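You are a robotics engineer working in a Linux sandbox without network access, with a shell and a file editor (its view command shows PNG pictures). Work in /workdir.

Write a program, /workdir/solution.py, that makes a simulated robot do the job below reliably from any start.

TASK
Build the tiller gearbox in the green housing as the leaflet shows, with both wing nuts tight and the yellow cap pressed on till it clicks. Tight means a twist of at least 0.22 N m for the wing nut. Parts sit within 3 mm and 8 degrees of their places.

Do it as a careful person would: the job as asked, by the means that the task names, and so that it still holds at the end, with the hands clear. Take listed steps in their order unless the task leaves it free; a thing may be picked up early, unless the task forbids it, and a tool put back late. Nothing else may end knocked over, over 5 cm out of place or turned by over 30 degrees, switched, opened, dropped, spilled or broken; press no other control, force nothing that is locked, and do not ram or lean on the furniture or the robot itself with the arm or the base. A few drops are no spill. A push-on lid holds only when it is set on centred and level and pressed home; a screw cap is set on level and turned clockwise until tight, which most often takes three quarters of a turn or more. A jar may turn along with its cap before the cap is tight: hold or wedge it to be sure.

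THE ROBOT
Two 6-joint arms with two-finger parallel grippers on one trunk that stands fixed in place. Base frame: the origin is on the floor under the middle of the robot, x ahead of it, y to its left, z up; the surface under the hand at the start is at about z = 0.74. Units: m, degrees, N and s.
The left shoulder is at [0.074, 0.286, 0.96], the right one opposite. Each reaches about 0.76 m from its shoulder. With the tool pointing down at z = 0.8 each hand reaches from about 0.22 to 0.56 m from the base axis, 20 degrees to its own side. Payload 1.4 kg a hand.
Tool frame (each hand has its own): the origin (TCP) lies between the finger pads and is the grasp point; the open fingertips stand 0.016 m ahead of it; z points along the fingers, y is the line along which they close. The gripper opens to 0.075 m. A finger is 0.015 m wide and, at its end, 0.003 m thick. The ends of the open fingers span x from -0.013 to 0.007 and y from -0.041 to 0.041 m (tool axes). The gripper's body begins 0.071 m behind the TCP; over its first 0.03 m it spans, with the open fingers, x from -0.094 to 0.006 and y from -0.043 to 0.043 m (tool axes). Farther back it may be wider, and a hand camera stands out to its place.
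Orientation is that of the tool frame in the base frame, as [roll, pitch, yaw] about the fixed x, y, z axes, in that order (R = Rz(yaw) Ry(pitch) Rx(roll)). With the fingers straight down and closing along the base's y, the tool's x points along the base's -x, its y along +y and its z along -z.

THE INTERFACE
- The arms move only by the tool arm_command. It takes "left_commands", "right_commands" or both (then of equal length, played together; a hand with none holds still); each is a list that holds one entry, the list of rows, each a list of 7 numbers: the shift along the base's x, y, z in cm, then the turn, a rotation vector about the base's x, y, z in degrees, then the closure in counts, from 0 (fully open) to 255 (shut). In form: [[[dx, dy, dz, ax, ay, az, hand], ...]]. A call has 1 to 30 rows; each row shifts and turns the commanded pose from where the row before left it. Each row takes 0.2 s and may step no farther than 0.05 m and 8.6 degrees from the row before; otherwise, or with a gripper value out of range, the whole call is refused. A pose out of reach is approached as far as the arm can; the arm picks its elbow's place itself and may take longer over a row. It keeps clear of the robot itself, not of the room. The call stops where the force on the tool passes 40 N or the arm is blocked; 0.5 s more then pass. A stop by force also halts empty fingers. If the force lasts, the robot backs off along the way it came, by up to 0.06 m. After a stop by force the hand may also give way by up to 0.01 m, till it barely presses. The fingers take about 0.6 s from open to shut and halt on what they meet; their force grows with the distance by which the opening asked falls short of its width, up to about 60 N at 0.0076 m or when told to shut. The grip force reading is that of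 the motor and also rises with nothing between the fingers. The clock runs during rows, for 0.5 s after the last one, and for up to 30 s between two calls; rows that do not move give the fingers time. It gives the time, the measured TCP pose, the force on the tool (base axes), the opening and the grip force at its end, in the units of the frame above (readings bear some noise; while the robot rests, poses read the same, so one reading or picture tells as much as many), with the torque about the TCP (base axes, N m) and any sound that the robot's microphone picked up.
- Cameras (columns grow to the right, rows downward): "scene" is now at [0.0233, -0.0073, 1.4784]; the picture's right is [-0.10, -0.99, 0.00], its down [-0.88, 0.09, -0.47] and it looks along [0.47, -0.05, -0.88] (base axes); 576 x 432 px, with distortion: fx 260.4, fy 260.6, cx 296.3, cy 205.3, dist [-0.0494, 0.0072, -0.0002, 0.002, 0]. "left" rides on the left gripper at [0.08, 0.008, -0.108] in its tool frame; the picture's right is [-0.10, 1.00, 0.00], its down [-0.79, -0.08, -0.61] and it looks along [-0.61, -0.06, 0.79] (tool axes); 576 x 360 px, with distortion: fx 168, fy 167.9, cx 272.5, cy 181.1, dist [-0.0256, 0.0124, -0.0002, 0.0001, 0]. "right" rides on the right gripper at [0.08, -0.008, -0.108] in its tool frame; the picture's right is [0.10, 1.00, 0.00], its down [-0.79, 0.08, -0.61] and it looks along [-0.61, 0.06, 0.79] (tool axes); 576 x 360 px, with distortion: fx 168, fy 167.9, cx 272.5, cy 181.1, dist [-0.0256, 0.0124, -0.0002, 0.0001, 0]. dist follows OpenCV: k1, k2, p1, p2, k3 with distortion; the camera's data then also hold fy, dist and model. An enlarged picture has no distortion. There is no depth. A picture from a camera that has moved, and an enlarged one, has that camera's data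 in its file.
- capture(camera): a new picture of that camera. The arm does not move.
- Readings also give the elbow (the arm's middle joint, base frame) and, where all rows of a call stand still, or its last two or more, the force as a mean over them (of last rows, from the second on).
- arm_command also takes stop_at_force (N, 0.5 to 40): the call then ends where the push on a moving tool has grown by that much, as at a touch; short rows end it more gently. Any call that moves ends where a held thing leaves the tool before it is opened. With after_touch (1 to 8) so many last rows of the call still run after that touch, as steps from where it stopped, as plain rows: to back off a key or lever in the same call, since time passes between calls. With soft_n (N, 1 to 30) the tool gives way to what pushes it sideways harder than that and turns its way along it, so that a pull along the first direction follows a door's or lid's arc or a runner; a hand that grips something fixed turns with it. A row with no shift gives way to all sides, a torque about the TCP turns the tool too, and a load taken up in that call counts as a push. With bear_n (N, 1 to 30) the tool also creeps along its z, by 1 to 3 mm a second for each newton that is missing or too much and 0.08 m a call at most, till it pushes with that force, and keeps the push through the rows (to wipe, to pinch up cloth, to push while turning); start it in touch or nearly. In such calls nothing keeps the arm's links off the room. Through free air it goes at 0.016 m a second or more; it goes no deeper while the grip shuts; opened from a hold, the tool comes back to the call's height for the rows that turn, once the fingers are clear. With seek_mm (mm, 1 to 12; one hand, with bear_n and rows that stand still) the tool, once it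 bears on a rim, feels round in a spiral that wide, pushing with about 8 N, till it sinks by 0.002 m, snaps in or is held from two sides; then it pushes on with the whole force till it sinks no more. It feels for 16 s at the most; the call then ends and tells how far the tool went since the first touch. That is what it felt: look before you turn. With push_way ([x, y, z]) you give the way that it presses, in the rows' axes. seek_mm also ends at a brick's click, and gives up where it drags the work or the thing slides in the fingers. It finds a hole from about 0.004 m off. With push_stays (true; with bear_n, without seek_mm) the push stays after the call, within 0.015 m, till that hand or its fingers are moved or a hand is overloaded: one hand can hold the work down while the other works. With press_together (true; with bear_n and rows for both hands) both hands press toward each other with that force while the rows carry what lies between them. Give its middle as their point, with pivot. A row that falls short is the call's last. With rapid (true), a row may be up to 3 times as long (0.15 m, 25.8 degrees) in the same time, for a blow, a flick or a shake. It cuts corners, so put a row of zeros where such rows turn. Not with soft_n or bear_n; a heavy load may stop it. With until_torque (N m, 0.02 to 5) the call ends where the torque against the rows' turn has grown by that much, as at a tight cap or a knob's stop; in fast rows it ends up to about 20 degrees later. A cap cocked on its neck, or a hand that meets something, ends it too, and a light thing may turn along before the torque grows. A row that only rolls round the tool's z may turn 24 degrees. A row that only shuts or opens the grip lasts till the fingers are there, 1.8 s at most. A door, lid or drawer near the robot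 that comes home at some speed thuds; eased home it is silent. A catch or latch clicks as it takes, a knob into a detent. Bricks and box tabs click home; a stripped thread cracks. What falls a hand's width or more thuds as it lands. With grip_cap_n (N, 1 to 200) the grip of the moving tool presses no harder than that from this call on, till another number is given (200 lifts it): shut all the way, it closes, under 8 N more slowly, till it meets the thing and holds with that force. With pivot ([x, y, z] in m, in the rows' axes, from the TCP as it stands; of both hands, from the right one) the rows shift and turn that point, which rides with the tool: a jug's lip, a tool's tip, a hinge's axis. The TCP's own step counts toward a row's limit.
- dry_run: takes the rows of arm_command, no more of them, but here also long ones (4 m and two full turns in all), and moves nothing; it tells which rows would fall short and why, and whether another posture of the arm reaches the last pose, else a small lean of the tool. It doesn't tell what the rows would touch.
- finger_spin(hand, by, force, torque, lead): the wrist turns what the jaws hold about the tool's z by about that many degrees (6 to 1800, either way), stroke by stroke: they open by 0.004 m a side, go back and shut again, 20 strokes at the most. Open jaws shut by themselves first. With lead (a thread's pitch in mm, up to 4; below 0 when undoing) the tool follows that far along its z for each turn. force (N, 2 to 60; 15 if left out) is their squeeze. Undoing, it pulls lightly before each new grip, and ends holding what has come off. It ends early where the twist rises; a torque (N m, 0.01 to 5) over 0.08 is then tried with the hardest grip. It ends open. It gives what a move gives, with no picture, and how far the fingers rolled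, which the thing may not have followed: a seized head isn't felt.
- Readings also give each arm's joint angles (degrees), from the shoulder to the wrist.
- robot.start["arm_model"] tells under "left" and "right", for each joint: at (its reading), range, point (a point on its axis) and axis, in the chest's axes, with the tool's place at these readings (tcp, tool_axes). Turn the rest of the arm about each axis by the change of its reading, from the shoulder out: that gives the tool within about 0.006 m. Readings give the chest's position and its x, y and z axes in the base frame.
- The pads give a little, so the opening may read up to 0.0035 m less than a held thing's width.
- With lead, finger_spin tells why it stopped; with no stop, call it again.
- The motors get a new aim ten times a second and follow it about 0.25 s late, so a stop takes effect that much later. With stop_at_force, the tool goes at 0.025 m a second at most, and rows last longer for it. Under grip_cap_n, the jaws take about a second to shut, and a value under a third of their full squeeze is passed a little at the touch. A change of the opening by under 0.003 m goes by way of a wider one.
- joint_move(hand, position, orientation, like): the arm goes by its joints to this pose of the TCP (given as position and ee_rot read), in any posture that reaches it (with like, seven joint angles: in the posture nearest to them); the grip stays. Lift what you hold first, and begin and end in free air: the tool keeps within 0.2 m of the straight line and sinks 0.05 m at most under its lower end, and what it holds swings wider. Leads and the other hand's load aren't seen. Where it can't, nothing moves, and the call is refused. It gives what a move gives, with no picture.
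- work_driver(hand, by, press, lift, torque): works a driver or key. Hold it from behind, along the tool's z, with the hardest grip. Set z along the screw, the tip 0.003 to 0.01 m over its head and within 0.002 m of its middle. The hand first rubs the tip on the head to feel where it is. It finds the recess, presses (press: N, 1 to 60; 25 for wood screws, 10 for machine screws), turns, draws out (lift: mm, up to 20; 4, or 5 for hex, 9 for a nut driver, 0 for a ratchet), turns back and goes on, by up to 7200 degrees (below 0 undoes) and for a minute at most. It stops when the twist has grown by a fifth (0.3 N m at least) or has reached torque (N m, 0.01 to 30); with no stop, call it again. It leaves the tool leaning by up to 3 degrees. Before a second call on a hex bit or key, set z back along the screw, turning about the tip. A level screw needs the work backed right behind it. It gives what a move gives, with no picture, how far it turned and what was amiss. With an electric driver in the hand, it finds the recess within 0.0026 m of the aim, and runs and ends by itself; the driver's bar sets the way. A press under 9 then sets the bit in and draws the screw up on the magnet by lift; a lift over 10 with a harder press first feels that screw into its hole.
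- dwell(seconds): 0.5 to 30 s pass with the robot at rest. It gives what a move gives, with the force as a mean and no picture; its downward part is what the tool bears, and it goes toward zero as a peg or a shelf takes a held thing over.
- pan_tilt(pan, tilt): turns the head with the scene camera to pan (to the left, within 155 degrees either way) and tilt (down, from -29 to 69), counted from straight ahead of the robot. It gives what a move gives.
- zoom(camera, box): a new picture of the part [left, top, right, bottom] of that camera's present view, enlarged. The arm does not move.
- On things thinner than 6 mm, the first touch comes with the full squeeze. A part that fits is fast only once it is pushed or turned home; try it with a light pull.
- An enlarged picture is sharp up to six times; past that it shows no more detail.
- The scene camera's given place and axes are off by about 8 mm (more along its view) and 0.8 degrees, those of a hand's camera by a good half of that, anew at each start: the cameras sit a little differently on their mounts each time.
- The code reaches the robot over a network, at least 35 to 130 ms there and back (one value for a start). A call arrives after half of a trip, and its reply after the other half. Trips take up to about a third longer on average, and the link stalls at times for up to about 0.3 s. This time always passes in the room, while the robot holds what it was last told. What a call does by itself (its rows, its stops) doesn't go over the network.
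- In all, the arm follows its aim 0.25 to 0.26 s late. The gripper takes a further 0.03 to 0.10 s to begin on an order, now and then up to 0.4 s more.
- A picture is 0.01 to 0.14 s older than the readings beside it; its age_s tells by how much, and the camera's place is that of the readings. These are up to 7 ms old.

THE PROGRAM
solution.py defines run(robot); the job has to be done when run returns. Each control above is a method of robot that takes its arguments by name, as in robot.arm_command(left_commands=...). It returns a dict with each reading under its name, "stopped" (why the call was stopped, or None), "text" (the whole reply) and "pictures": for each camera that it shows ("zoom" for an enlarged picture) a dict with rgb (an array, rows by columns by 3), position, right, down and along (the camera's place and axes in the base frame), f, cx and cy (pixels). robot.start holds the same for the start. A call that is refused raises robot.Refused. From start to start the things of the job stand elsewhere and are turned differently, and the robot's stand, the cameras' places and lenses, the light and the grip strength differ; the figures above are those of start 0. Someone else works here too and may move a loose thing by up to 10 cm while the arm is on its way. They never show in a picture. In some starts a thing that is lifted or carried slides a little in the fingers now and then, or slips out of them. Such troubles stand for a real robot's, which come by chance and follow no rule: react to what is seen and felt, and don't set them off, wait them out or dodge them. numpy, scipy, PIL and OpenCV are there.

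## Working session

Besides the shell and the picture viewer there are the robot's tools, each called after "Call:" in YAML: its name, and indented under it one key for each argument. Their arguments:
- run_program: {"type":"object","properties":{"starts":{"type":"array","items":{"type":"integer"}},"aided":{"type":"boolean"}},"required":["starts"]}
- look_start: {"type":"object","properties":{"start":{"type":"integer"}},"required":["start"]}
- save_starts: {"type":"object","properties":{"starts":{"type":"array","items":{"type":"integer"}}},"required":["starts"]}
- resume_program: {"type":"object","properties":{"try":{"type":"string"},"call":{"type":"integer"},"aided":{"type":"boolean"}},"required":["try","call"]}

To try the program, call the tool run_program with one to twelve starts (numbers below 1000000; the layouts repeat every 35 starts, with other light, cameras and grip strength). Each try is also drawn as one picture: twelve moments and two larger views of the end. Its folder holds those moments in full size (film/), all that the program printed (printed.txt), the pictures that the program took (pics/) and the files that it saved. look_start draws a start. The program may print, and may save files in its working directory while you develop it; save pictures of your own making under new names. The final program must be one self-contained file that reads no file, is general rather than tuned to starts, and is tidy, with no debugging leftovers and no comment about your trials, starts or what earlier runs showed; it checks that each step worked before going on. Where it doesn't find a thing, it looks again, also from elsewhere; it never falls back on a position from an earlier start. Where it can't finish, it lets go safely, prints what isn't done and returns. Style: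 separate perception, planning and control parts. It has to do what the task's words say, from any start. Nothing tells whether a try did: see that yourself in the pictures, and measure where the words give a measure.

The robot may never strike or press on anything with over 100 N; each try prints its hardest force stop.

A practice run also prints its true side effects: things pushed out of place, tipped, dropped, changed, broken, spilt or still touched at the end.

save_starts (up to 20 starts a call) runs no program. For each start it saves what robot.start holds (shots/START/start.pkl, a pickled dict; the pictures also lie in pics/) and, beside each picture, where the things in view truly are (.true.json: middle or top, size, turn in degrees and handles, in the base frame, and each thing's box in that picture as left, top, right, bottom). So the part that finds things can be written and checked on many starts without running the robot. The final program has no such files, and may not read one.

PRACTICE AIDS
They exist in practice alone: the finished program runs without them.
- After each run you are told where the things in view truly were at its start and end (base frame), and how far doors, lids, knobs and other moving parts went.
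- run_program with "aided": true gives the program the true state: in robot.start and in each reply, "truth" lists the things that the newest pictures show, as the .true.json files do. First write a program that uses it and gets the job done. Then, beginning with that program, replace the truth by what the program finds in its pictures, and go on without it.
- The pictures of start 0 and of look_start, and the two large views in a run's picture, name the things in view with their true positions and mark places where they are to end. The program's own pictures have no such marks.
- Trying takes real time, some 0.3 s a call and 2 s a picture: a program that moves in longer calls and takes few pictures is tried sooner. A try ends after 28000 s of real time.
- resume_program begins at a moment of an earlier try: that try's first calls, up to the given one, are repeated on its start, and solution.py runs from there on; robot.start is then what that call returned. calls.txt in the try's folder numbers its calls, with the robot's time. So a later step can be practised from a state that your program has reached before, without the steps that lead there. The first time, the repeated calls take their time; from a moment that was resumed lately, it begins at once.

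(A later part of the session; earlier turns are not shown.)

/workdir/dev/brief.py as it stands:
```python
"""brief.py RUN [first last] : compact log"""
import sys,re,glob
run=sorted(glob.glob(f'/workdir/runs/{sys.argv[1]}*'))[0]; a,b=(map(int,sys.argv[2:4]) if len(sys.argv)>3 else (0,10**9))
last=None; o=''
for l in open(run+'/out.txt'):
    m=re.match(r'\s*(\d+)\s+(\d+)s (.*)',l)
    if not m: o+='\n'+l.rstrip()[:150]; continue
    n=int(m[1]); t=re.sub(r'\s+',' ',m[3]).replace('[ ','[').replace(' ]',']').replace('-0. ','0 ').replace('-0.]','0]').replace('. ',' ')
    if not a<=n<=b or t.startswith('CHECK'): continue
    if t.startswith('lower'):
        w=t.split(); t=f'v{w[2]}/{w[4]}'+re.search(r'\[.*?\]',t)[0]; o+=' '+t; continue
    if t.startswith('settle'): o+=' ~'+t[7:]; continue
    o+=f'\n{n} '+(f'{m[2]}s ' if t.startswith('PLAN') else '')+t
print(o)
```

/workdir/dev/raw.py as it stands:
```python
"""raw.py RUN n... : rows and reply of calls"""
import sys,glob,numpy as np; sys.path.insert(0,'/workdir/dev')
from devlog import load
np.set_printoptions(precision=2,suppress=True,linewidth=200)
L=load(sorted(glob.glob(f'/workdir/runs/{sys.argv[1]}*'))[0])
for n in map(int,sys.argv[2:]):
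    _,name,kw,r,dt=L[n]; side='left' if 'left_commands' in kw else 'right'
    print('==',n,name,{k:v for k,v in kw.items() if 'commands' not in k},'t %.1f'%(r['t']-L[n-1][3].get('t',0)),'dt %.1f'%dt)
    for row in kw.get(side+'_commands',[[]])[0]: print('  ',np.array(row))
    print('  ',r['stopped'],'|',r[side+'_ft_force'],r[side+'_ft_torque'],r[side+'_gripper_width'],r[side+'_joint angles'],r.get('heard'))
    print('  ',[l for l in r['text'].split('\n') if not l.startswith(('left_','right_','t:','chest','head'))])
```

```bash
cd /workdir; python3 dev/brief.py 024_start3 300 460 | cut -c1-220
```

```text
300 held wing nut 0.47 225 [0.7 0.1 -0.8 -0.1 0.3 0.1]
301 fix 0.60 507 [-0.2 -0.1 -0.1 -0.3 -0.1 -0.1] [0.32 0.3 0.67 0.37 0.34 0.32] v9.7/6.6[-1.4 -0.6] v9.2/-0.4[-1.3 0.2]
304 swing to 187: 187 turned 0 w 15.2 [-8.3 4.2 -2.4] [1.7 -1 3.3] [0 0.01 0.02]
305 pull: rose 8.3 [-1.1 0.4 0.2]
306 swing to 0: 0 turned 187 w 15.2 [-0.4 1.5 -12.6] [0.3 0 -1.] [-0.05 0 -0.02] ~[0 -0.2 0.]
308 held wing nut 0.47 227 [-0.1 0 0.2 0 0 0.]
309 fix 0.60 496 [0.1 0 -0.3 -0.2 -0.2 0] [0.32 0.32 0.66 0.38 0.35 0.32] v7.9/5.4[-0.2 0.8] v7.6/-1.6[-0.3 0.8]
312 swing to 187: 186 turned 0 w 15.2 [-0.8 0.5 0.3] [3.2 -2 3.] [-0.05 0.21 0.07]
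313 pull: rose 0.8 [1 -0.5 -4.8]
314 swing to 7: 7 turned 186 w 50.2 [-0.2 -0.2 -1.3] [-2 1.5 -1.6] [0 -0.02 -0.03]
315  nut 0.54 [0.2 -0.7 8.4] lag 0
316 swing to 187: 187 turned 186 w 15.1 [0.4 2.1 -0.9] [-2.4 0.2 1.3] [-0.05 0.17 0.11]
317 swing to 6: 6 turned 366 w 50.0 [-0.6 1.6 -2.4] [-0.8 -0.1 -1.2] [-0.05 -0.03 0.]
318  nut 0.52 [0 0.1 8.] lag 1
319 swing to 187: 186 turned 365 w 15.2 [-0.7 0.3 -1.9] [2.4 -1.6 2.4] [0.07 0.15 0.01]
320 swing to 6: 6 turned 545 w 50.3 [-2.5 1.7 -3.1] [1.6 -1.2 -0.1] [0.05 -0.04 -0.01]
321  nut 0.53 [-0.1 -0.8 7.8] lag 0
322 swing to 187: 186 turned 544 w 15.4 [-0.5 0.6 -1.9] [-2.4 0.4 0.3] [0.09 0.12 0.06]
323 swing to 6: 6 turned 725 w 50.2 [-1.4 3.3 -2.1] [3.3 -2 -0.4] [-0.04 0.02 -0.02]
324  nut 0.54 [0.4 -0.7 6.6] lag 0
325 swing to 187: 186 turned 725 w 15.2 [-0.6 -0.1 -1.3] [-3.7 1 1.7] [0.05 0.09 0.07]
326 swing to 5: 6 turned 905 w 50.2 [-1.7 1 -3.2] [3.2 -1.9 0.7] [0 0.04 -0.04]
327  nut 0.49 [0.7 -0.2 5.3] lag -0
328 swing to 187: 187 turned 905 w 15.1 [0.1 2.3 -2.3] [3.6 -1.6 2.7] [0.07 0.33 0.03]
329 swing to 7: 7 turned 1086 w 50.2 [-1 1.9 -1.9] [-3.1 1.4 -0.7] [-0.05 -0.05 -0.03]
330  nut 0.55 [-0.4 -0.7 5.] lag 1
331 swing to 187: 186 turned 1085 w 14.9 [-0.1 2.1 -1.7] [1.9 -1.4 2.4] [-0.01 0.17 0.01]
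332 swing to 5: 5 turned 1264 w 50.2 [-0.9 1.8 -2.] [-3.2 1.5 0.] [0 0 -0.04]
333  nut 0.54 [0.1 -0.9 4.6] lag 0
334 swing to 187: 186 turned 1264 w 14.9 [0.1 2.6 -1.7] [1.8 -0.9 1.9] [0.01 0.06 0.07]
335 swing to 6: 6 turned 1445 w 50.3 [-0.6 0.6 -1.8] [-3.5 0.8 0.1] [-0.07 -0.02 -0.04]
336  nut 0.54 [0.3 -0.1 3.6] lag 1
337 swing to 187: 187 turned 1445 w 15.2 [-0.1 2.2 -1.7] [3.1 -1.7 1.8] [-0.03 0.15 0.1]
338 swing to 6: 6 turned 1625 w 50.0 [-1.1 2.8 -2.2] [-0.2 0.9 -0.7] [-0.05 0.01 -0.01]
339  nut 0.54 [-0.8 -1.8 3.4] lag 1
340 swing to 187: 186 turned 1625 w 15.1 [-0.8 0.7 -1.5] [1.4 -1.4 2.1] [0.05 0.16 0.05]
341 swing to 5: 5 turned 1805 w 50.4 [-0.7 1.7 -2.5] [-3 0.7 0.3] [-0.08 -0.02 -0.03]
342  nut 0.52 [0 -0.8 2.8] lag 0
343 swing to 187: 187 turned 1804 w 15.1 [-0.4 1.3 -1.3] [-1.3 -1.2 1.] [0.03 0.11 0.05]
344 swing to 6: 6 turned 1985 w 50.1 [-1.7 1.5 -2.4] [-3 1.5 -0.2] [-0.01 -0.09 -0.04]
345  nut 0.52 [0 -0.8 2.3] lag 1
346 swing to 187: 186 turned 1985 w 15.1 [-0.4 0.9 -0.1] [-1.3 -0.9 1.1] [0.07 0.02 0.12]
347 swing to 5: 6 turned 2165 w 50.5 [-1.3 3.5 -2.4] [2.5 -1.4 -0.4] [-0.03 0.02 -0.06]
348  nut 0.50 [0.1 -0.8 1.5] lag 1
349 HEARD None stopped in row 5 (left hand): the torque grew by the amount asked; the commanded pose is n
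349 swing to 187: 30 turned 2164 w 14.2 [-0.4 1.7 -2.8] [1.3 0.9 1.9] [-0.01 -0.03 -0.12]
350 swing to 29: 29 turned 2189 w 50.2 [-0.7 1.1 -2.4] [-1.7 0 0.5] [0.05 0.03 -0.01]
351  nut 0.23 [0.9 -0.5 -1.4] lag -27
351 nut trouble the wing nut is not on its stud
353 fix 0.63 733 [-0.7 -2.1 0.5 -0.2 0.1 -0.2] [0.25 0.19 0.44 0.3 0.28 0.24] ~[3.3 0.8 1.5] ~[-1.1 0.3 0.4]
356 swing to 29: 29 turned 2189 w 50.2 [-0.4 1.8 -0.4] [-3 1.1 0.1] [0 0.05 -0.01]
357  nut 0.49 [0.1 -0.1 1.2] lag 16
358 swing to 13: 13 turned 2173 w 50.2 [-1.1 1.6 -0.3] [1.4 -0.2 0.] [0.03 -0.02 -0.02]
359  nut 0.30 [0.3 0 -0.7] lag 0
359 nut trouble the wing nut is not on its stud
361 fix 0.60 641 [0.9 0.9 -0.5 0 -0.2 0] [0.27 0.26 0.55 0.32 0.31 0.26] ~[1.9 0.8 1.4] ~[0.8 0.9 0.5]
364 swing to 13: 13 turned 2173 w 50.2 [0.5 0.5 -0.5] [-1.4 0 -0.5] [0 -0.01 0.01]
365  nut 0.53 [0 -1.1 1.7] lag 0
366 swing to 187: 170 turned 2172 w 19.2 [-0.3 2.4 -1.2] [-4 -1 1.] [-0.4 -0.41 2.9]
367 swing to 80: 80 turned 2330 w 50.2 [0 1.8 -3.] [0.2 -0.3 0.4] [0.04 0.02 -0.03]
368  nut 0.50 [-1 -0.1 0.8] lag 40
369 swing to 40: 40 turned 2289 w 50.2 [-0.9 1.6 -0.5] [-1.5 0.5 -0.7] [-0.05 -0.05 -0.04]
370  nut 0.56 [-0.1 0.2 1.2] lag 1
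371 HEARD None stopped in row 5 (left hand): the torque grew by the amount asked; the commanded pose is n
371 swing to 70: 40 turned 2289 w 36.7 [0.7 0.5 -0.4] [0.1 -0.1 0.] [-0.03 -0.04 0.06]
373 fix 0.63 477 [-0.8 -1.4 0.1 -0.1 0 -0.2] [0.61 0.23 0.78 0.4 0.44 0.43]
373 check 0.52 264 [0.3 -0.2 0.2 0.6 -1.9 -0.8]
373 1129s PLAN right wing nut right cost 1.7 wing nut [0.288 0.032 0.75] lean 5 
376 find wing nut 0.52 257 [-1 0.7 0.4 -1.9 1.3 0.4] ~[2.3 2.3 1.] ~[0.1 0.1 0.1]
379 gripped 14.1 of 16.0
381 held wing nut 0.50 195 [-1.1 0 -0.6 1.3 -0.2 8.2]
383 held wing nut 0.48 195 [-1.1 0 1.2 -0.2 -0.6 0.3]
384 fix 0.59 847 [2.6 -1.3 -1.8 -0.2 -0.5 0] [0.14 0.35 0.41 0.22 0.21 0.14] ~[-0.3 0.1 -2.4] ~[-0.8 1.2 -0.1] ~[-0.7 -0.6 -0.4] ~[-0.6 0.4 -0.5]
389 held wing nut 0.52 196 [-0.2 0 0.2 0.3 -0.6 0.1]
390 fix 0.59 791 [-0.1 0.5 0.4 0.1 -0.2 0.1] [0.14 0.36 0.39 0.23 0.21 0.14] v7.0/5.8[-0.1 -0.1] v6.6/-1.2[-0.3 0.1]
393 swing to 187: 186 turned 0 w 14.0 [0.2 0.1 1.7] [-2.5 -0.6 1.7] [-0.03 -0.1 0.1]
394 pull: rose 1.1 [0.5 0.1 -5.7]
395 swing to 30: 30 turned 186 w 50.2 [-1.1 0.8 -0.1] [2.2 1.7 -0.1] [-0.07 0.01 -0.05]
396  nut 0.51 [-0.6 1 6.5] lag 0
397 swing to 187: 186 turned 186 w 15.1 [1.3 -1.7 1.2] [3.8 2.2 0.8] [-0.17 0.23 0.07]
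398 swing to 6: 6 turned 342 w 50.3 [-0.7 2.6 0.2] [2.9 2.6 -0.7] [-0.01 0.04 -0.01]
399  nut 0.56 [0 1 6.1] lag 1
400 swing to 187: 186 turned 341 w 15.3 [2.1 -2.4 1.8] [-1.9 -0.6 0.] [-0.12 -0.01 0.11]
401 swing to 5: 5 turned 522 w 50.2 [-0.3 1.9 0.1] [2.6 1.6 0.] [0 0.02 -0.03]
402  nut 0.54 [-0.4 0.8 5.5] lag 1
403 swing to 187: 186 turned 521 w 15.3 [1.3 -1.7 1.2] [3.2 2 -0.2] [-0.2 0.11 0.04]
404 swing to 5: 5 turned 702 w 50.3 [-1 1.6 0.1] [0.6 0.5 0.1] [-0.03 0.01 -0.02]
405  nut 0.52 [0.2 0.1 4.5] lag 1
406 swing to 187: 186 turned 701 w 15.2 [1.2 -1.7 0.1] [4.4 3.2 -0.2] [-0.17 0.04 0.06]
407 swing to 6: 6 turned 882 w 50.0 [-0.6 2 -0.1] [1.6 1.9 0.5] [0.01 0 -0.03]
408  nut 0.54 [-0.4 0.9 4.1] lag 1
409 swing to 187: 186 turned 882 w 15.4 [1.4 -2 0.6] [4.6 2.4 2.2] [-0.28 0.16 0.1]
410 swing to 6: 6 turned 1062 w 50.4 [-0.9 2.8 0.5] [-1.1 -0.8 0.] [-0.03 -0.04 -0.03]
411  nut 0.59 [-0.3 0.2 3.2] lag 2
412 swing to 187: 186 turned 1060 w 15.3 [1.7 -2 0.7] [-2.2 0.9 -0.9] [-0.01 -0.08 0.07]
413 swing to 4: 4 turned 1240 w 50.2 [-0.2 1.3 0.1] [-2.5 -2 -0.8] [0 -0.08 -0.03]
414  nut 0.55 [0.3 -0.3 2.7] lag 1
415 swing to 187: 186 turned 1239 w 15.1 [1.5 -1.5 0.5] [-0.3 0.5 0.7] [-0.07 0.07 0.02]
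416 swing to 5: 5 turned 1422 w 50.1 [-0.1 2.7 0.8] [-2.1 -1.1 -0.8] [-0.01 -0.06 -0.02]
417  nut 0.61 [-0.5 -0.1 2.5] lag 1
418 swing to 187: 186 turned 1421 w 15.1 [1.9 -1.9 1.2] [-3.3 -1.2 -0.8] [-0.16 0.03 0.06]
419 swing to 5: 5 turned 1602 w 50.3 [-0.3 3.5 0.9] [-3.5 -2 -0.1] [0 -0.06 -0.04]
420  nut 0.60 [-0.2 -0.3 1.8] lag 1
421 swing to 187: 186 turned 1601 w 15.2 [1.3 -1.8 1.3] [2.8 1.6 1.] [-0.13 0.07 0.06]
422 swing to 5: 5 turned 1781 w 50.1 [0.6 2.2 0.5] [-1.4 -1.5 -0.4] [0.05 -0.02 -0.03]
423  nut 0.60 [-0.1 0.6 1.3] lag 1
424 swing to 187: 186 turned 1780 w 15.0 [1.2 -1.6 1.1] [-2 -0.6 0.5] [-0.12 0.07 0.05]
425 swing to 5: 6 turned 1962 w 50.2 [-1 1.5 0.1] [2.9 2.5 -0.4] [-0.05 0.04 -0.02]
426  nut 0.62 [0.1 0.6 1.4] lag 1
427 swing to 187: 186 turned 1961 w 15.2 [1 -1.6 0.2] [3.8 2.8 0.3] [-0.12 0.29 0.1]
428 swing to 5: 5 turned 2142 w 49.9 [-0.5 0.9 0.1] [4 2.4 0.1] [-0.02 0.03 -0.05]
429  nut 0.61 [0.7 0 1.2] lag 0
430 HEARD None stopped in row 6 (right hand): the torque grew by the amount asked; the commanded pose is 
430 swing to 187: 63 turned 2142 w 14.5 [1.6 4.6 0.3] [-0.1 1 1.3] [-0.1 -0.02 -0.06]
431 swing to 62: 62 turned 2199 w 50.3 [-1.8 0.2 -2.1] [-0.7 -0.3 -0.1] [-0.03 0.01 -0.05]
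432  nut 0.44 [-0.2 -0.2 -0.3] lag 21
433 swing to 41: 41 turned 2178 w 50.3 [-2 1 1.2] [-2.5 -2.2 -0.1] [0.01 -0.05 -0.05]
434  nut 0.62 [-0.5 -1.2 1.5] lag -1
435 swing to 71: 68 turned 2179 w 14.2 [0.7 2.4 1.] [0.1 -0.8 0.6] [0.01 0.06 0.29]
436 swing to 69: 68 turned 2206 w 50.2 [-2.4 -1.4 -2.7] [1.3 1.5 0.3] [-0.05 0.02 0.08]
437  nut 0.47 [-0.1 -2.4 1.4] lag 24
438 swing to 45: 45 turned 2182 w 50.2 [-2.3 -0.2 0.6] [5 3.4 0.2] [-0.04 0.09 -0.03]
439  nut 0.64 [-0.2 0.2 1.3] lag 2
440 swing to 187: 171 turned 2180 w 19.6 [-0.3 -0.4 1.] [6.7 0.9 1.2] [-0.16 0.47 2.5]
441 swing to 80: 80 turned 2307 w 50.1 [-4.2 -1.7 -4.3] [1.8 1.2 0.] [-0.05 0 -0.05]
442  nut 0.28 [-0.2 -0.6 0.1] lag 36
442 nut trouble the wing nut is not on its stud
444 fix 0.65 666 [-0.6 -0.7 -0.6 -0.3 0.3 -0.2] [0.13 0.41 0.48 0.29 0.24 0.15] ~[-0.1 -0.1 1.2]
446 swing to 80: 80 turned 2307 w 50.1 [-0.1 -0.4 -0.2] [0.2 0.5 0.1] [-0.01 0 0.02]
447  nut 0.57 [0.2 -1.5 1.4] lag 36
448 swing to 44: 44 turned 2271 w 50.1 [-0.3 2.1 2.5] [0.5 -0.9 -0.3] [0.01 -0.04 -0.07]
449  nut 0.57 [0 -0.1 0.8] lag -1
450 swing to 74: 73 turned 2272 w 32.4 [2.7 3.9 2.4] [-0.5 -1.2 0.9] [0.01 0.14 -0.05]
451 swing to 74: 74 turned 2301 w 50.3 [1.7 3.3 1.7] [-0.3 -0.1 -0.2] [0 0.01 0.]
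452  nut 0.60 [0.1 -0.9 1.1] lag 30
453 swing to 44: 44 turned 2271 w 50.3 [0.4 2.1 2.9] [-1.7 -1.4 -0.3] [0.02 0 -0.04]
454  nut 0.58 [0.2 -0.7 0.8] lag -1
455 HEARD None stopped in row 5 (right hand): the torque grew by the amount asked; the commanded pose is 
455 swing to 74: 44 turned 2271 w 36.7 [-1.1 2.8 3.] [0.8 0.4 -0.3] [-0.01 0 0.06]
457 fix 0.67 619 [2.3 -1.7 -0.1 -0.2 -0.5 -0.1] [0.29 0.36 0.65 0.39 0.35 0.25]
457 check 0.67 265 [-0.3 -0.9 0.2 -0.6 -0.1 -0.3]
457 1375s PLAN cap right cost 5.1 cap [0.649 -0.273 0.745] lean 35 
459 find cap 0.63 249 [0.4 0.4 -0.8 -0.3 0 0] ~[-0.6 0.1 -0.5]
```

```bash
cd /workdir; ls runs/024_start3 | head -30; cat runs/024_start3/printed.txt | tail -40 | cut -c1-400; python3 dev/raw.py 024_start3 349 366 371 435 440 450 455 | cut -c1-900
```

```text
calls.txt
dbg
film
film.png
log.pkl
my
out.txt
pics
printed.txt
solution.py
The gearbox is built.
== 349 arm_command {'rapid': True, 'until_torque': 0.3} t 637.1 dt 4.7
   [-0.    0.    0.   -0.01 -0.01 -0.51 85.  ]
   [  0.   0.   0.   0.   0.   0. 255.]
   [ -0.1    0.06  -0.35  -0.43  -0.21 -18.16 255.  ]
   [ -0.07   0.09  -0.    -0.42  -0.2  -18.15 255.  ]
   [ -0.04   0.11  -0.    -0.42  -0.2  -18.15 255.  ]
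   [ -0.     0.12  -0.01  -0.42  -0.2  -18.13 255.  ]
   [  0.03   0.11  -0.01  -0.42  -0.19 -18.12 255.  ]
   [  0.06   0.09  -0.01  -0.42  -0.19 -18.11 255.  ]
   [  0.09   0.07  -0.01  -0.43  -0.18 -18.1  255.  ]
   [  0.1    0.04  -0.01  -0.43  -0.18 -18.08 255.  ]
   [  0.11   0.    -0.01  -0.43  -0.18 -18.07 255.  ]
   [  0.1   -0.03  -0.    -0.44  -0.18 -18.07 255.  ]
   stopped in row 5 (left hand): the torque grew by the amount asked; the commanded pose is now the measured one | [1.3, 0.9, 1.9] [-0.01, -0.03, -0.12] 0.0142 [23.5, 35.5, 0.0, 91.8, 50.3, 97.5, 67.6] None
   ["left joints allow a turn about the tool's z of: [190.0, -40.0]", 'stopped in row 5 (left hand): the torque grew by the amount asked; the commanded pose is now the measured one']
== 366 arm_command {'rapid': True, 'until_torque': 0.3} t 666.7 dt 9.0
   [ 0.   -0.   -0.    0.01  0.    0.32 85.  ]
   [  0.   0.   0.   0.   0.   0. 255.]
   [ -0.08   0.1   -0.35  -0.45  -0.15 -19.37 255.  ]
   [ -0.04   0.12  -0.    -0.45  -0.14 -19.37 255.  ]
   [ -0.     0.13  -0.01  -0.44  -0.14 -19.36 255.  ]
   [  0.04   0.12  -0.01  -0.44  -0.13 -19.35 255.  ]
   [  0.07   0.1   -0.01  -0.45  -0.13 -19.34 255.  ]
   [  0.1    0.07  -0.01  -0.45  -0.12 -19.33 255.  ]
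   [  0.12   0.03  -0.01  -0.45  -0.12 -19.32 255.  ]
   [  0.12  -0.01  -0.01  -0.46  -0.12 -19.31 255.  ]
   [  0.11  -0.05  -0.    -0.46  -0.12 -19.3  255.  ]
   None | [-4.0, -1.0, 1.0] [-0.4, -0.41, 2.9] 0.0192 [26.3, 35.5, 0.0, 92.0, 50.0, 78.5, -68.8] None
   ["left joints allow a turn about the tool's z of: [30.0, -210.0]"]
== 371 arm_command {'rapid': True, 'until_torque': 0.3} t 674.0 dt 4.7
   [-0.    0.   -0.   -0.   -0.   -0.08 85.  ]
   [  0.   0.   0.   0.   0.   0. 255.]
   [ -0.01   0.01  -0.35  -0.06  -0.02  -2.5  255.  ]
   [ -0.     0.02  -0.    -0.06  -0.02  -2.5  255.  ]
   [ -0.     0.02  -0.    -0.06  -0.02  -2.5  255.  ]
   [ -0.     0.02  -0.    -0.06  -0.02  -2.5  255.  ]
   [ -0.     0.02  -0.    -0.06  -0.02  -2.5  255.  ]
   [ -0.     0.02  -0.    -0.06  -0.02  -2.5  255.  ]
   [ -0.     0.02  -0.    -0.06  -0.02  -2.5  255.  ]
   [ -0.     0.02  -0.    -0.06  -0.02  -2.5  255.  ]
   [ -0.     0.02  -0.    -0.06  -0.02  -2.5  255.  ]
   [  0.     0.02  -0.    -0.06  -0.02  -2.5  255.  ]
   [  0.     0.02  -0.    -0.06  -0.02  -2.5  255.  ]
   [  0.     0.02  -0.    -0.06  -0.02  -2.5  255.  ]
   stopped in row 5 (left hand): the torque grew by the amount asked; the commanded pose is now the measured one | [0.1, -0.1, 0.0] [-0.03, -0.04, 0.06] 0.0367 [23.7, 36.0, 0.0, 91.5, 49.2, 96.9, 57.5] None
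   ["left joints allow a turn about the tool's z of: [180.0, -60.0]", 'stopped in row 5 (left hand): the torque grew by the amount asked; the commanded pose is now the measured one']
== 435 arm_command {'rapid': True, 'until_torque': 0.3} t 812.7 dt 7.8
   [ 0.   -0.   -0.    0.01 -0.03  0.74 85.  ]
   [  0.   0.   0.   0.   0.   0. 255.]
   [ -0.01   0.01  -0.35  -0.02   0.09  -2.36 255.  ]
   [ -0.01   0.     0.    -0.02   0.09  -2.36 255.  ]
   [ -0.01   0.     0.    -0.02   0.09  -2.36 255.  ]
   [ -0.01   0.     0.    -0.02   0.09  -2.36 255.  ]
   [ -0.01   0.01   0.    -0.02   0.09  -2.36 255.  ]
   [ -0.01   0.01   0.    -0.02   0.09  -2.36 255.  ]
   [ -0.01   0.01   0.    -0.02   0.09  -2.36 255.  ]
   [ -0.01   0.01   0.    -0.02   0.09  -2.36 255.  ]
   [ -0.01   0.01   0.    -0.02   0.09  -2.36 255.  ]
   [ -0.01   0.01   0.    -0.02   0.09  -2.36 255.  ]
   [ -0.01   0.01   0.    -0.02   0.09  -2.36 255.  ]
   [ -0.01   0.01   0.    -0.02   0.09  -2.36 255.  ]
   [ -0.01   0.01   0.    -0.02   0.09  -2.36 255.  ]
   None | [0.1, -0.8, 0.6] [0.01, 0.06, 0.29] 0.0142 [34.4, 45.4, 0.0, 75.7, 56.0, 86.0, -30.9] None
   ["right joints allow a turn about the tool's z of: [150.0, -90.0]"]
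== 440 arm_command {'rapid': True, 'until_torque': 0.3} t 820.7 dt 5.7
   [ 0.   -0.   -0.    0.   -0.02  0.54 85.  ]
   [  0.   0.   0.   0.   0.   0. 255.]
   [ -0.08   0.05  -0.33  -0.12   0.67 -17.74 255.  ]
   [ -0.06   0.07   0.02  -0.11   0.66 -17.75 255.  ]
   [ -0.03   0.09   0.03  -0.1    0.66 -17.76 255.  ]
   [ -0.     0.1    0.03  -0.09   0.66 -17.77 255.  ]
   [  0.03   0.1    0.03  -0.08   0.67 -17.78 255.  ]
   [  0.06   0.09   0.03  -0.07   0.67 -17.79 255.  ]
   [  0.09   0.08   0.03  -0.06   0.68 -17.79 255.  ]
   [  0.1    0.05   0.02  -0.05   0.69 -17.8  255.  ]
   None | [6.7, 0.9, 1.2] [-0.16, 0.47, 2.5] 0.0196 [29.3, 41.1, 0.0, 83.1, 52.3, 92.6, 67.6] None
   ["right joints allow a turn about the tool's z of: [30.0, -210.0]"]
== 450 arm_command {'rapid': True, 'until_torque': 0.3} t 839.0 dt 8.1
   [ 0.   -0.   -0.    0.   -0.01  0.16 85.  ]
   [  0.   0.   0.   0.   0.   0. 255.]
   [ -0.01   0.01  -0.35  -0.04   0.08  -2.31 255.  ]
   [ -0.01   0.01   0.    -0.04   0.08  -2.31 255.  ]
   [ -0.01   0.01   0.    -0.04   0.08  -2.31 255.  ]
   [ -0.01   0.01   0.    -0.04   0.08  -2.31 255.  ]
   [ -0.01   0.01   0.    -0.04   0.08  -2.31 255.  ]
   [ -0.01   0.01   0.    -0.04   0.08  -2.31 255.  ]
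   [ -0.01   0.01   0.    -0.04   0.08  -2.31 255.  ]
   [ -0.01   0.01   0.    -0.04   0.08  -2.31 255.  ]
   [ -0.01   0.01   0.    -0.04   0.08  -2.31 255.  ]
   [ -0.01   0.01   0.    -0.04   0.08  -2.31 255.  ]
   [ -0.01   0.01   0.    -0.04   0.08  -2.32 255.  ]
   [ -0.01   0.01   0.    -0.04   0.08  -2.32 255.  ]
   [ -0.01   0.01   0.    -0.04   0.08  -2.32 255.  ]
   None | [-0.5, -1.2, 0.9] [0.01, 0.14, -0.05] 0.0324 [34.0, 45.5, 0.0, 76.0, 55.9, 86.2, -25.3] None
   ["right joints allow a turn about the tool's z of: [150.0, -90.0]"]
== 455 arm_command {'rapid': True, 'until_torque': 0.3} t 845.3 dt 3.3
   [-0.    0.    0.   -0.    0.   -0.06 85.  ]
   [  0.   0.   0.   0.   0.   0. 255.]
   [ -0.01   0.01  -0.35  -0.04   0.09  -2.49 255.  ]
   [ -0.01   0.01   0.    -0.04   0.09  -2.49 255.  ]
   [ -0.01   0.01   0.    -0.04   0.09  -2.49 255.  ]
   [ -0.01   0.01   0.    -0.04   0.09  -2.49 255.  ]
   [ -0.01   0.01   0.    -0.04   0.09  -2.49 255.  ]
   [ -0.01   0.01   0.    -0.04   0.09  -2.49 255.  ]
   [ -0.01   0.01   0.    -0.04   0.09  -2.49 255.  ]
   [ -0.01   0.01   0.    -0.04   0.09  -2.49 255.  ]
   [ -0.01   0.01   0.    -0.04   0.09  -2.49 255.  ]
   [ -0.01   0.01   0.    -0.04   0.09  -2.49 255.  ]
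   [ -0.01   0.01   0.    -0.04   0.09  -2.49 255.  ]
   [ -0.01   0.01   0.    -0.04   0.09  -2.49 255.  ]
   stopped in row 5 (right hand): the torque grew by the amount asked; the commanded pose is now the measured one | [0.8, 0.4, -0.3] [-0.01, 0.0, 0.06] 0.0367 [35.2, 44.0, 0.0, 78.6, 55.6, 84.6, -53.0] None
   ["right joints allow a turn about the tool's z of: [180.0, -60.0]", 'stopped in row 5 (right hand): the torque grew by the amount asked; the commanded pose is now the measured one']
```

```bash
cd /workdir; cat src/c_parts.py; cat src/c_robot.py; cat dev/harness.py; cat dev/stub_full.py
```

```text
# The housing's frame lies on the table under its middle, with x from the input shaft to the output shaft.
PLATE_Z, BOSS_Z, RIM_Z, STUD_Z = 7.9, 27.9, 44.2, 77.9
SHAFT_X = (-50.05, -8.05, 37.95)
STUD_X, DOWEL_Y = 96.0, 55.0
RIM_HALF, RIM_R, RIM_BORE = (47.8, 9.8), 39.1, 30.2
GASKET_THICKNESS = 1.5
BOARD_Z = 9.0


def lugs(z0, z1, stud_bore, dowel_bore, edges):
    solids = []
    for s in (1, -1):
        solids += [Solid(9.8, z0, z1, (s * STUD_X, 0), bore=stud_bore, edges=edges),
                   Solid(9.8, z0, z1, (0, s * DOWEL_Y), bore=dowel_bore, edges=edges),
                   Solid(0.2, z0, z1, (s * 88, 0), (3, 9.6), edges=""),
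                   Solid(0.2, z0, z1, (0, s * 47.5), (9.6, 1.8), edges="")]
    return solids


def housing_shape():
    solids = [Solid(RIM_R, 34.4, RIM_Z, half=RIM_HALF, bore=RIM_BORE, edges="tbij"),
              Solid(RIM_R - 3, PLATE_Z, 34.4, half=RIM_HALF, bore=RIM_BORE, edges=""),
              Solid(0.5, 0, PLATE_Z, half=(121.2, 69.0), edges="t")]
    solids += [Solid(13.45, 13, BOSS_Z, (x, 0), bore=9.45, edges="ti") for x in SHAFT_X]
    for s in (1, -1):
        solids += [Solid(3.95, RIM_Z, STUD_Z - 1.5, (s * STUD_X, 0), edges="s"),
                   Solid(2.9, RIM_Z, STUD_Z, (s * STUD_X, 0), edges="t"),
                   Solid(8.9, PLATE_Z, 34.4, (s * STUD_X, 0), edges=""),
                   Solid(8.9, PLATE_Z, 34.4, (0, s * DOWEL_Y), edges="")]
        solids += [Solid(5.4, PLATE_Z, 12, (s * 111, y), edges="t") for y in (59, -59)]
    return Shape(solids + lugs(34.4, RIM_Z, 0, 5.25, "tbi"), 2.5)


def gasket_shape():
    band = Solid(RIM_R, 0, GASKET_THICKNESS, half=RIM_HALF, bore=RIM_BORE, edges="ti")
    return Shape([band] + lugs(0, GASKET_THICKNESS, 4.5, 5.4, "ti"), 2.0)


def cover_shape():
    solids = [Solid(RIM_R, 0, 5.4, half=RIM_HALF, edges="tb"),
              Solid(34.4, 5.4, 23.1, half=(47.4, 9.35), edges="t"),
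              Solid(13.8, 23.1, 43, (SHAFT_X[1], 0), bore=6.55)]
    solids += [Solid(11.4, 23.1, 28.2, (x, 0), bore=6.45, edges="tbi") for x in SHAFT_X[::2]]
    for s in (1, -1):
        solids += [Solid(9.35, 0, 23.2, (s * STUD_X, 0), bore=4.5),
                   Solid(9.8, 0, 5.4, (0, s * DOWEL_Y), bore=5.4, edges="tbi")]
    return Shape(solids, 2.0)


def teeth(count, z0, z1):
    """The edges of a gear's teeth; the first tooth points along x."""
    root, tip = count - 2.8, count + 1.6
    outline = [(turn(UP, 360 * k / count) @ [x, y, 0])[:2] for k in range(count)
               for x, y in ((root, -1.8), (tip, -0.45), (tip, 0.45), (root, 1.8))]
    return plate_edges(outline + outline[:1], pose((0, 0, z0)), z1 - z0, range(1, 4 * count, 4))


def gear_shape(height, wheels, hub=(), toothed=0):
    """A shaft with wheels given as teeth, bottom and top. The teeth of one wheel are drawn, or all wheels plain."""
    solids = [Solid(5.95, 3.5, height - 3.5, edges="sT"), Solid(3.9, 0, height, edges="tb"),
              Solid(5.95, wheels[-1][2], wheels[-1][2] + 1, edges="b")]
    solids += [Solid(count + 0.6, z0, z1, edges="tbs" if toothed is None else "") for count, z0, z1 in wheels]
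    return Shape(solids + list(hub), 1.5, () if toothed is None else teeth(*wheels[toothed]))


def nut_shape():
    wing = [(8, 3.2), (12.1, 4.3), (18.6, 12.7), (17.5, 19), (12, 19), (6.8, 10.9)]
    lines = []
    for angle in (0, 180):
        lines += plate_edges(wing, pose(rotation=turn(UP, angle)) @ pose((0, 1.75, 0), turn([1, 0, 0], 90)), 3.5, (3, 4))
    wings = [Solid(0.1, z0, z1, (s * x, 0), (half, 1.6), edges="") for s in (1, -1)
             for x, half, z0, z1 in ((10, 2.5, 5, 13), (14.8, 2.6, 11.5, 18.9))]
    return Shape([Solid(8, 0, 10.9, bore=4.3)] + wings, 0.8, lines)


def screwed_plate(x, y):
    screws = [Solid(3.7, BOARD_Z, BOARD_Z + 1, (a * (x - 7), b * (y - 7)), edges="t") for a in (1, -1) for b in (1, -1)]
    return [Solid(0.5, 0, BOARD_Z, half=(x - 0.5, y - 0.5), edges="t")] + screws


def board_shape():
    sleeves = [Solid(13, BOARD_Z, 29, (x, 90.5), bore=6.7) for x in (-95, -15, 85)]
    sleeves += [Solid(12, BOARD_Z, 17, (x, -4.8), bore=5.7) for x in (10, 70)]
    return Shape(screwed_plate(124.7, 134.8) + sleeves, 2.5)


def rack_shape():
    rails = [Solid(0.2, BOARD_Z, 17, (x, 0), (4.3, 59.5), edges="t") for x in (-45, 45)]
    return Shape(screwed_plate(75, 64.8) + rails, 2.5)


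HOUSING, BOARD, RACK = housing_shape(), board_shape(), rack_shape()
LEAFLET = Shape([Solid(0.5, -4, 0, half=(209.5, 148), edges="t")], 5)
ROBOT = Shape([Solid(1, 105, 130, half=(155, 445))] + [Solid(60, 130, 270, (60, y)) for y in (300, -300)], 50)
# The room that the arms leave between a gripper and the robot's plate; the walls and the stock along them.
ROBOT_MARGIN = Shape([Solid(17, 89, 146, half=(155, 445))], 50)
SIDE_WALL, BACK_WALL, STOCK = (Shape([Solid(1, 0, height, half=half)], 200)
                               for height, half in ((900, (100, 600)), (900, (700, 100)), (130, (700, 100))))


class Kind:
    """A kind of part. Its frame has z along its axis and its origin at the end that is down in the gearbox.

    period: the turn about the axis after which it looks the same, 0 if it is round. tilts: how its axis
    can lean when it rests other than upright. plain: a shape without teeth, to search coarse pictures with.
    sure: the score from which a find is taken for real.
    """

    def __init__(self, name, count, shape, period=0, tilts=(), plain=None, sure=0.6, yellow=False):
        self.name, self.count, self.shape, self.yellow = name, count, shape, yellow
        self.period, self.tilts, self.plain, self.sure = period, tilts, plain or shape, sure
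        self.skin = shape.skin(3 * MM)

    def alike(self, T, reference):
        """Of all poses in which the part looks as it does at T, the one nearest to a reference."""
        spin = spin_between(T, reference)
        return T @ spun(round(spin / self.period) * self.period if self.period else spin)


def gear_kind(name, tilts, *measures):
    return Kind(name, 1, gear_shape(*measures), 360 / measures[1][0][0], tilts, gear_shape(*measures, toothed=None), 0.5)


DOUBLE_WHEELS = [(30, 20, 30), (14, 30, 44)]
BUSH = Kind("bush", 3, Shape([Solid(12.48, 21, 21.5, bore=7.5, edges="ti"), Solid(12.9, 20.3, 21, bore=7, edges="t"),
                              Solid(12.88, 13.9, 20.3, bore=6.32, edges="bis"), Solid(8.9, 1.2, 13.9, bore=6.32, edges="bs"),
                              Solid(8.0, 0.1, 1.2, bore=6.4, edges="j")], 1.0), tilts=(180, 76, 25), yellow=True)
PINION = gear_kind("input pinion", (66, 99, 80), 81, [(12, 20, 30.2)])
DOUBLE = gear_kind("double gear", (53, 36, 127, 20, 70), 65, DOUBLE_WHEELS)
OUTPUT = gear_kind("output gear", (60, 45, 122, 25, 75), 89, [(32, 34, 44)], [Solid(10, 20, 34, edges="bs")])
DOUBLE_TOP = gear_shape(65, DOUBLE_WHEELS, toothed=1)
DOWEL = Kind("dowel", 2, Shape([Solid(4.97, 2, 22, edges="sTB"), Solid(3.58, 0.1, 23.9, edges="tb")], 0.7), tilts=(90, 60))
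GASKET = Kind("gasket", 1, gasket_shape(), 180)
COVER = Kind("cover", 1, cover_shape(), 360)
NUT = Kind("wing nut", 2, nut_shape(), 180, tilts=(180, 110, 30), sure=0.48)
CAP = Kind("cap", 1, Shape([Solid(16.9, 0.3, 10.5, edges="tbs"), Solid(16.2, 10.5, 11.2, edges="t")], 1.0), tilts=(22, 180), yellow=True)
SMALL_KINDS = (CAP, BUSH, OUTPUT, DOUBLE, PINION, NUT, DOWEL)


# The gripper in the tool's frame, in mm. Sections are given as z, the least x, and the finger's thickness.
TIP_Z, FRONT_X, FULL_OPENING = 16.0, 6.5, 75.2
FINGER = np.array([(TIP_Z, -5.0, 3.0), (-9, -28.5, 7.3), (-38, -58, 20.0), (-50, -94, 24.0), (-62, -94, 24.0)])
FINGER_OUTLINE = np.array([[(6.3, 3.62, 11.5), (6.3, 6.98, -8)], [(6.3, 8.24, -13), (6.3, 13.17, -25)],
                           [(3, 0.1, 16), (-4, 0.1, 16)], [(-8, 0.1, 12.58), (-18, 0.1, 1.58)],
                           [(6.45, 0.6, 15.5), (6.72, 2.6, 15.5)]])
HAND_BOXES = (((-94, -43, -95), (6.5, 43, -62)), ((-75, -31, -200), (-13, 31, -95)),
              ((68, -24, -137), (106, 24, -99)), ((-13, -14, -128), (68, 14, -116)))


class Gripper:
    """The fingers at one opening, with the hand behind them."""

    middle, reach = np.zeros(3), 0.13

    def __init__(self, opening):
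        self.inner = opening / MM / 2
        self.corners = [np.vstack([self.section(z, side) for z in ends]) * MM
                        for side in (1, -1) for ends in zip(FINGER[:, 0], FINGER[1:, 0])]
        self.corners.append(np.array(list(itertools.product(*zip(*HAND_BOXES[0])))) * MM)
        self.pieces = [ConvexHull(corners).equations for corners in self.corners]

    def section(self, z, side):
        """The four corners of a finger at one depth: front inner, front outer, back outer, back inner."""
        back, thickness = (np.interp(-z, -FINGER[:, 0], FINGER[:, k]) for k in (1, 2))
        inner, outer = side * self.inner, side * (self.inner + thickness)
        return np.array([(FRONT_X, inner, z), (FRONT_X, outer, z), (back, outer, z), (back, inner, z)])

    def hides(self, points, eye, skin=-0.5 * MM):
        hidden = np.zeros(len(points), bool)
        for planes in self.pieces:
            start, slope = points @ planes[:, :3].T + planes[:, 3] + skin, (eye - points) @ planes[:, :3].T
            t = -start / np.where(np.abs(slope) < 1e-12, 1e-12, slope)
            hidden |= np.where(slope < 0, t, 0).max(1).clip(0) < np.where(slope >= 0, t, 1).min(1)
        return hidden

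    def edges(self, eye):
        """The outline of the open fingers' ends as the hand camera sees it."""
        lines = [(line + [0, self.inner, 0]) * [1, side, 1] for side in (1, -1) for line in FINGER_OUTLINE]
        points = [np.linspace(a, b, 2 + int(np.linalg.norm(b - a) / 0.5)) for a, b in lines]
        return np.vstack(points) * MM, np.vstack([np.tile(unit(p[-1] - p[0]), (len(p), 1)) for p in points])

    def probes(self):
        """Points all over the surface, and the room that each one needs for the gaps between them."""
        rings = []
        for side in (1, -1):
            for z in (TIP_Z, 13, 10, 6, 2, -3, -8, -14, -21, -29, -38, -50, -62):
                rings.append(ring(self.section(z, side), 3.5 + (TIP_Z - z) * 0.12))
        for low, high in HAND_BOXES:
            for z in np.linspace(low[2], high[2], 2 + (high[2] - low[2]) // 30):
                rings.append(ring([(low[0], low[1], z), (high[0], low[1], z), (high[0], high[1], z), (low[0], high[1], z)], 16))
        points = np.vstack(rings)
        return points * MM, np.clip((TIP_Z - points[:, 2]) * 0.07, 0, 7) * MM


def ring(corners, step):
    corners = np.asarray(corners, float)
    return np.vstack([np.linspace(a, b, 1 + int(np.linalg.norm(b - a) / step), endpoint=False)
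                      for a, b in zip(corners, np.roll(corners, -1, 0))])
"""Development harness: module from src, logging, overlays, checkpoints."""
import sys,types,pickle,os,time,io,traceback,numpy as np,cv2
sys.path.insert(0,'/workdir/dev')
import vis
from devlog import Logged
gen=types.ModuleType('gen'); sys.modules['gen']=gen; g=gen.__dict__
vis.use(g)
np.set_printoptions(precision=3,suppress=True,linewidth=200)
R=[None]; T0=time.time(); out=[None]
def LOG(*a):
    if out[0] is None: print(*a); return
    print(f'{R[0].n:4d} {time.time()-T0:4.0f}s',*a,file=out[0],flush=True)
g['LOG']=LOG
pending={}
_refine=g['refine']
def refine(views,shape,T,*a,**k):
    f=_refine(views,shape,T,*a,**k)
    v=views[0]
    if out[0] is not None and v.size[0]>=570 and len(views)==1:
        key=(id(v),id(shape))
        if key not in pending or pending[key][2].score<=f.score: pending[key]=(v,shape,f,v.pose.copy(),list(v.blockers),k.get('but'))
    return f
g['refine']=refine
def flush():
    byview={}
    for v,shape,f,P,B,but in pending.values(): byview.setdefault(id(v),[]).append((v,shape,f,P,B))
    for items in byview.values():
        v=items[0][0]
        if not hasattr(v,'tag') or v.tag[1]=='scene': continue
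        keep=v.pose,v.blockers; v.pose,v.blockers=items[0][3],items[0][4]
        items=sorted(items,key=lambda i:-i[2].score)[:2]
        im=vis.overlay(v,[(s,f.T) for _,s,f,_,_ in items]); v.pose,v.blockers=keep
        cv2.putText(im,f'{v.tag[0]} '+' '.join(f'{f.score:.2f}' for _,_,f,_,_ in items),(3,14),0,0.5,(255,255,0),1,cv2.LINE_AA)
        vis.save(f'dbg/{v.tag[0]:04d}.jpg',im)
    pending.clear()
_look=g['Arm'].look
def look(self,*a,**k):
    flush(); v=_look(self,*a,**k); v.tag=(R[0].n,self.side); return v
g['Arm'].look=look
_hlook=g['Head'].look
def hlook(self,*a,**k):
    flush(); v=_hlook(self,*a,**k); v.tag=(R[0].n,'head'); return v
g['Head'].look=hlook
def named():
    d={}
    for n,o in g.items():
        if isinstance(o,(g['Shape'],g['Kind'])): d[n]=o
        if isinstance(o,g['Kind']): d[n+'.shape']=o.shape
    for k,s in enumerate(g['SEATS']): d[f'seat{k}']=s
    for kind,hs in g['HOLDS'].items():
        for k,h in enumerate(hs): d[f'hold{kind.name}{k}']=h
    return d
def checkpoint(state,label=''):
    ids={id(o):n for n,o in named().items()}; ids[id(R[0])]='robot'
    class P(pickle.Pickler):
        def persistent_id(s,o): return ids.get(id(o))
    with open(f'ck_{R[0].n}.pkl','wb') as f: P(f).dump(state)
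    LOG('CHECKPOINT',R[0].n,label)
def restore(fn):
    d=named(); d['robot']=R[0]
    class U(pickle.Unpickler):
        def persistent_load(s,i): return d[i]
    with open(fn,'rb') as f: return U(f).load()
def begin(robot,first=0):
    R[0]=Logged(robot); R[0].n=first; out[0]=open('out.txt','w'); os.makedirs('dbg',exist_ok=True); return R[0]
def guarded(fn):
    try: fn()
    except Exception:
        LOG(traceback.format_exc()); print(traceback.format_exc()[-600:])
    flush()
import sys
sys.path.insert(0,'/workdir/dev')
import harness as h
def run(robot):
    robot=h.begin(robot)
    h.guarded(lambda: h.g['run'](robot))
```

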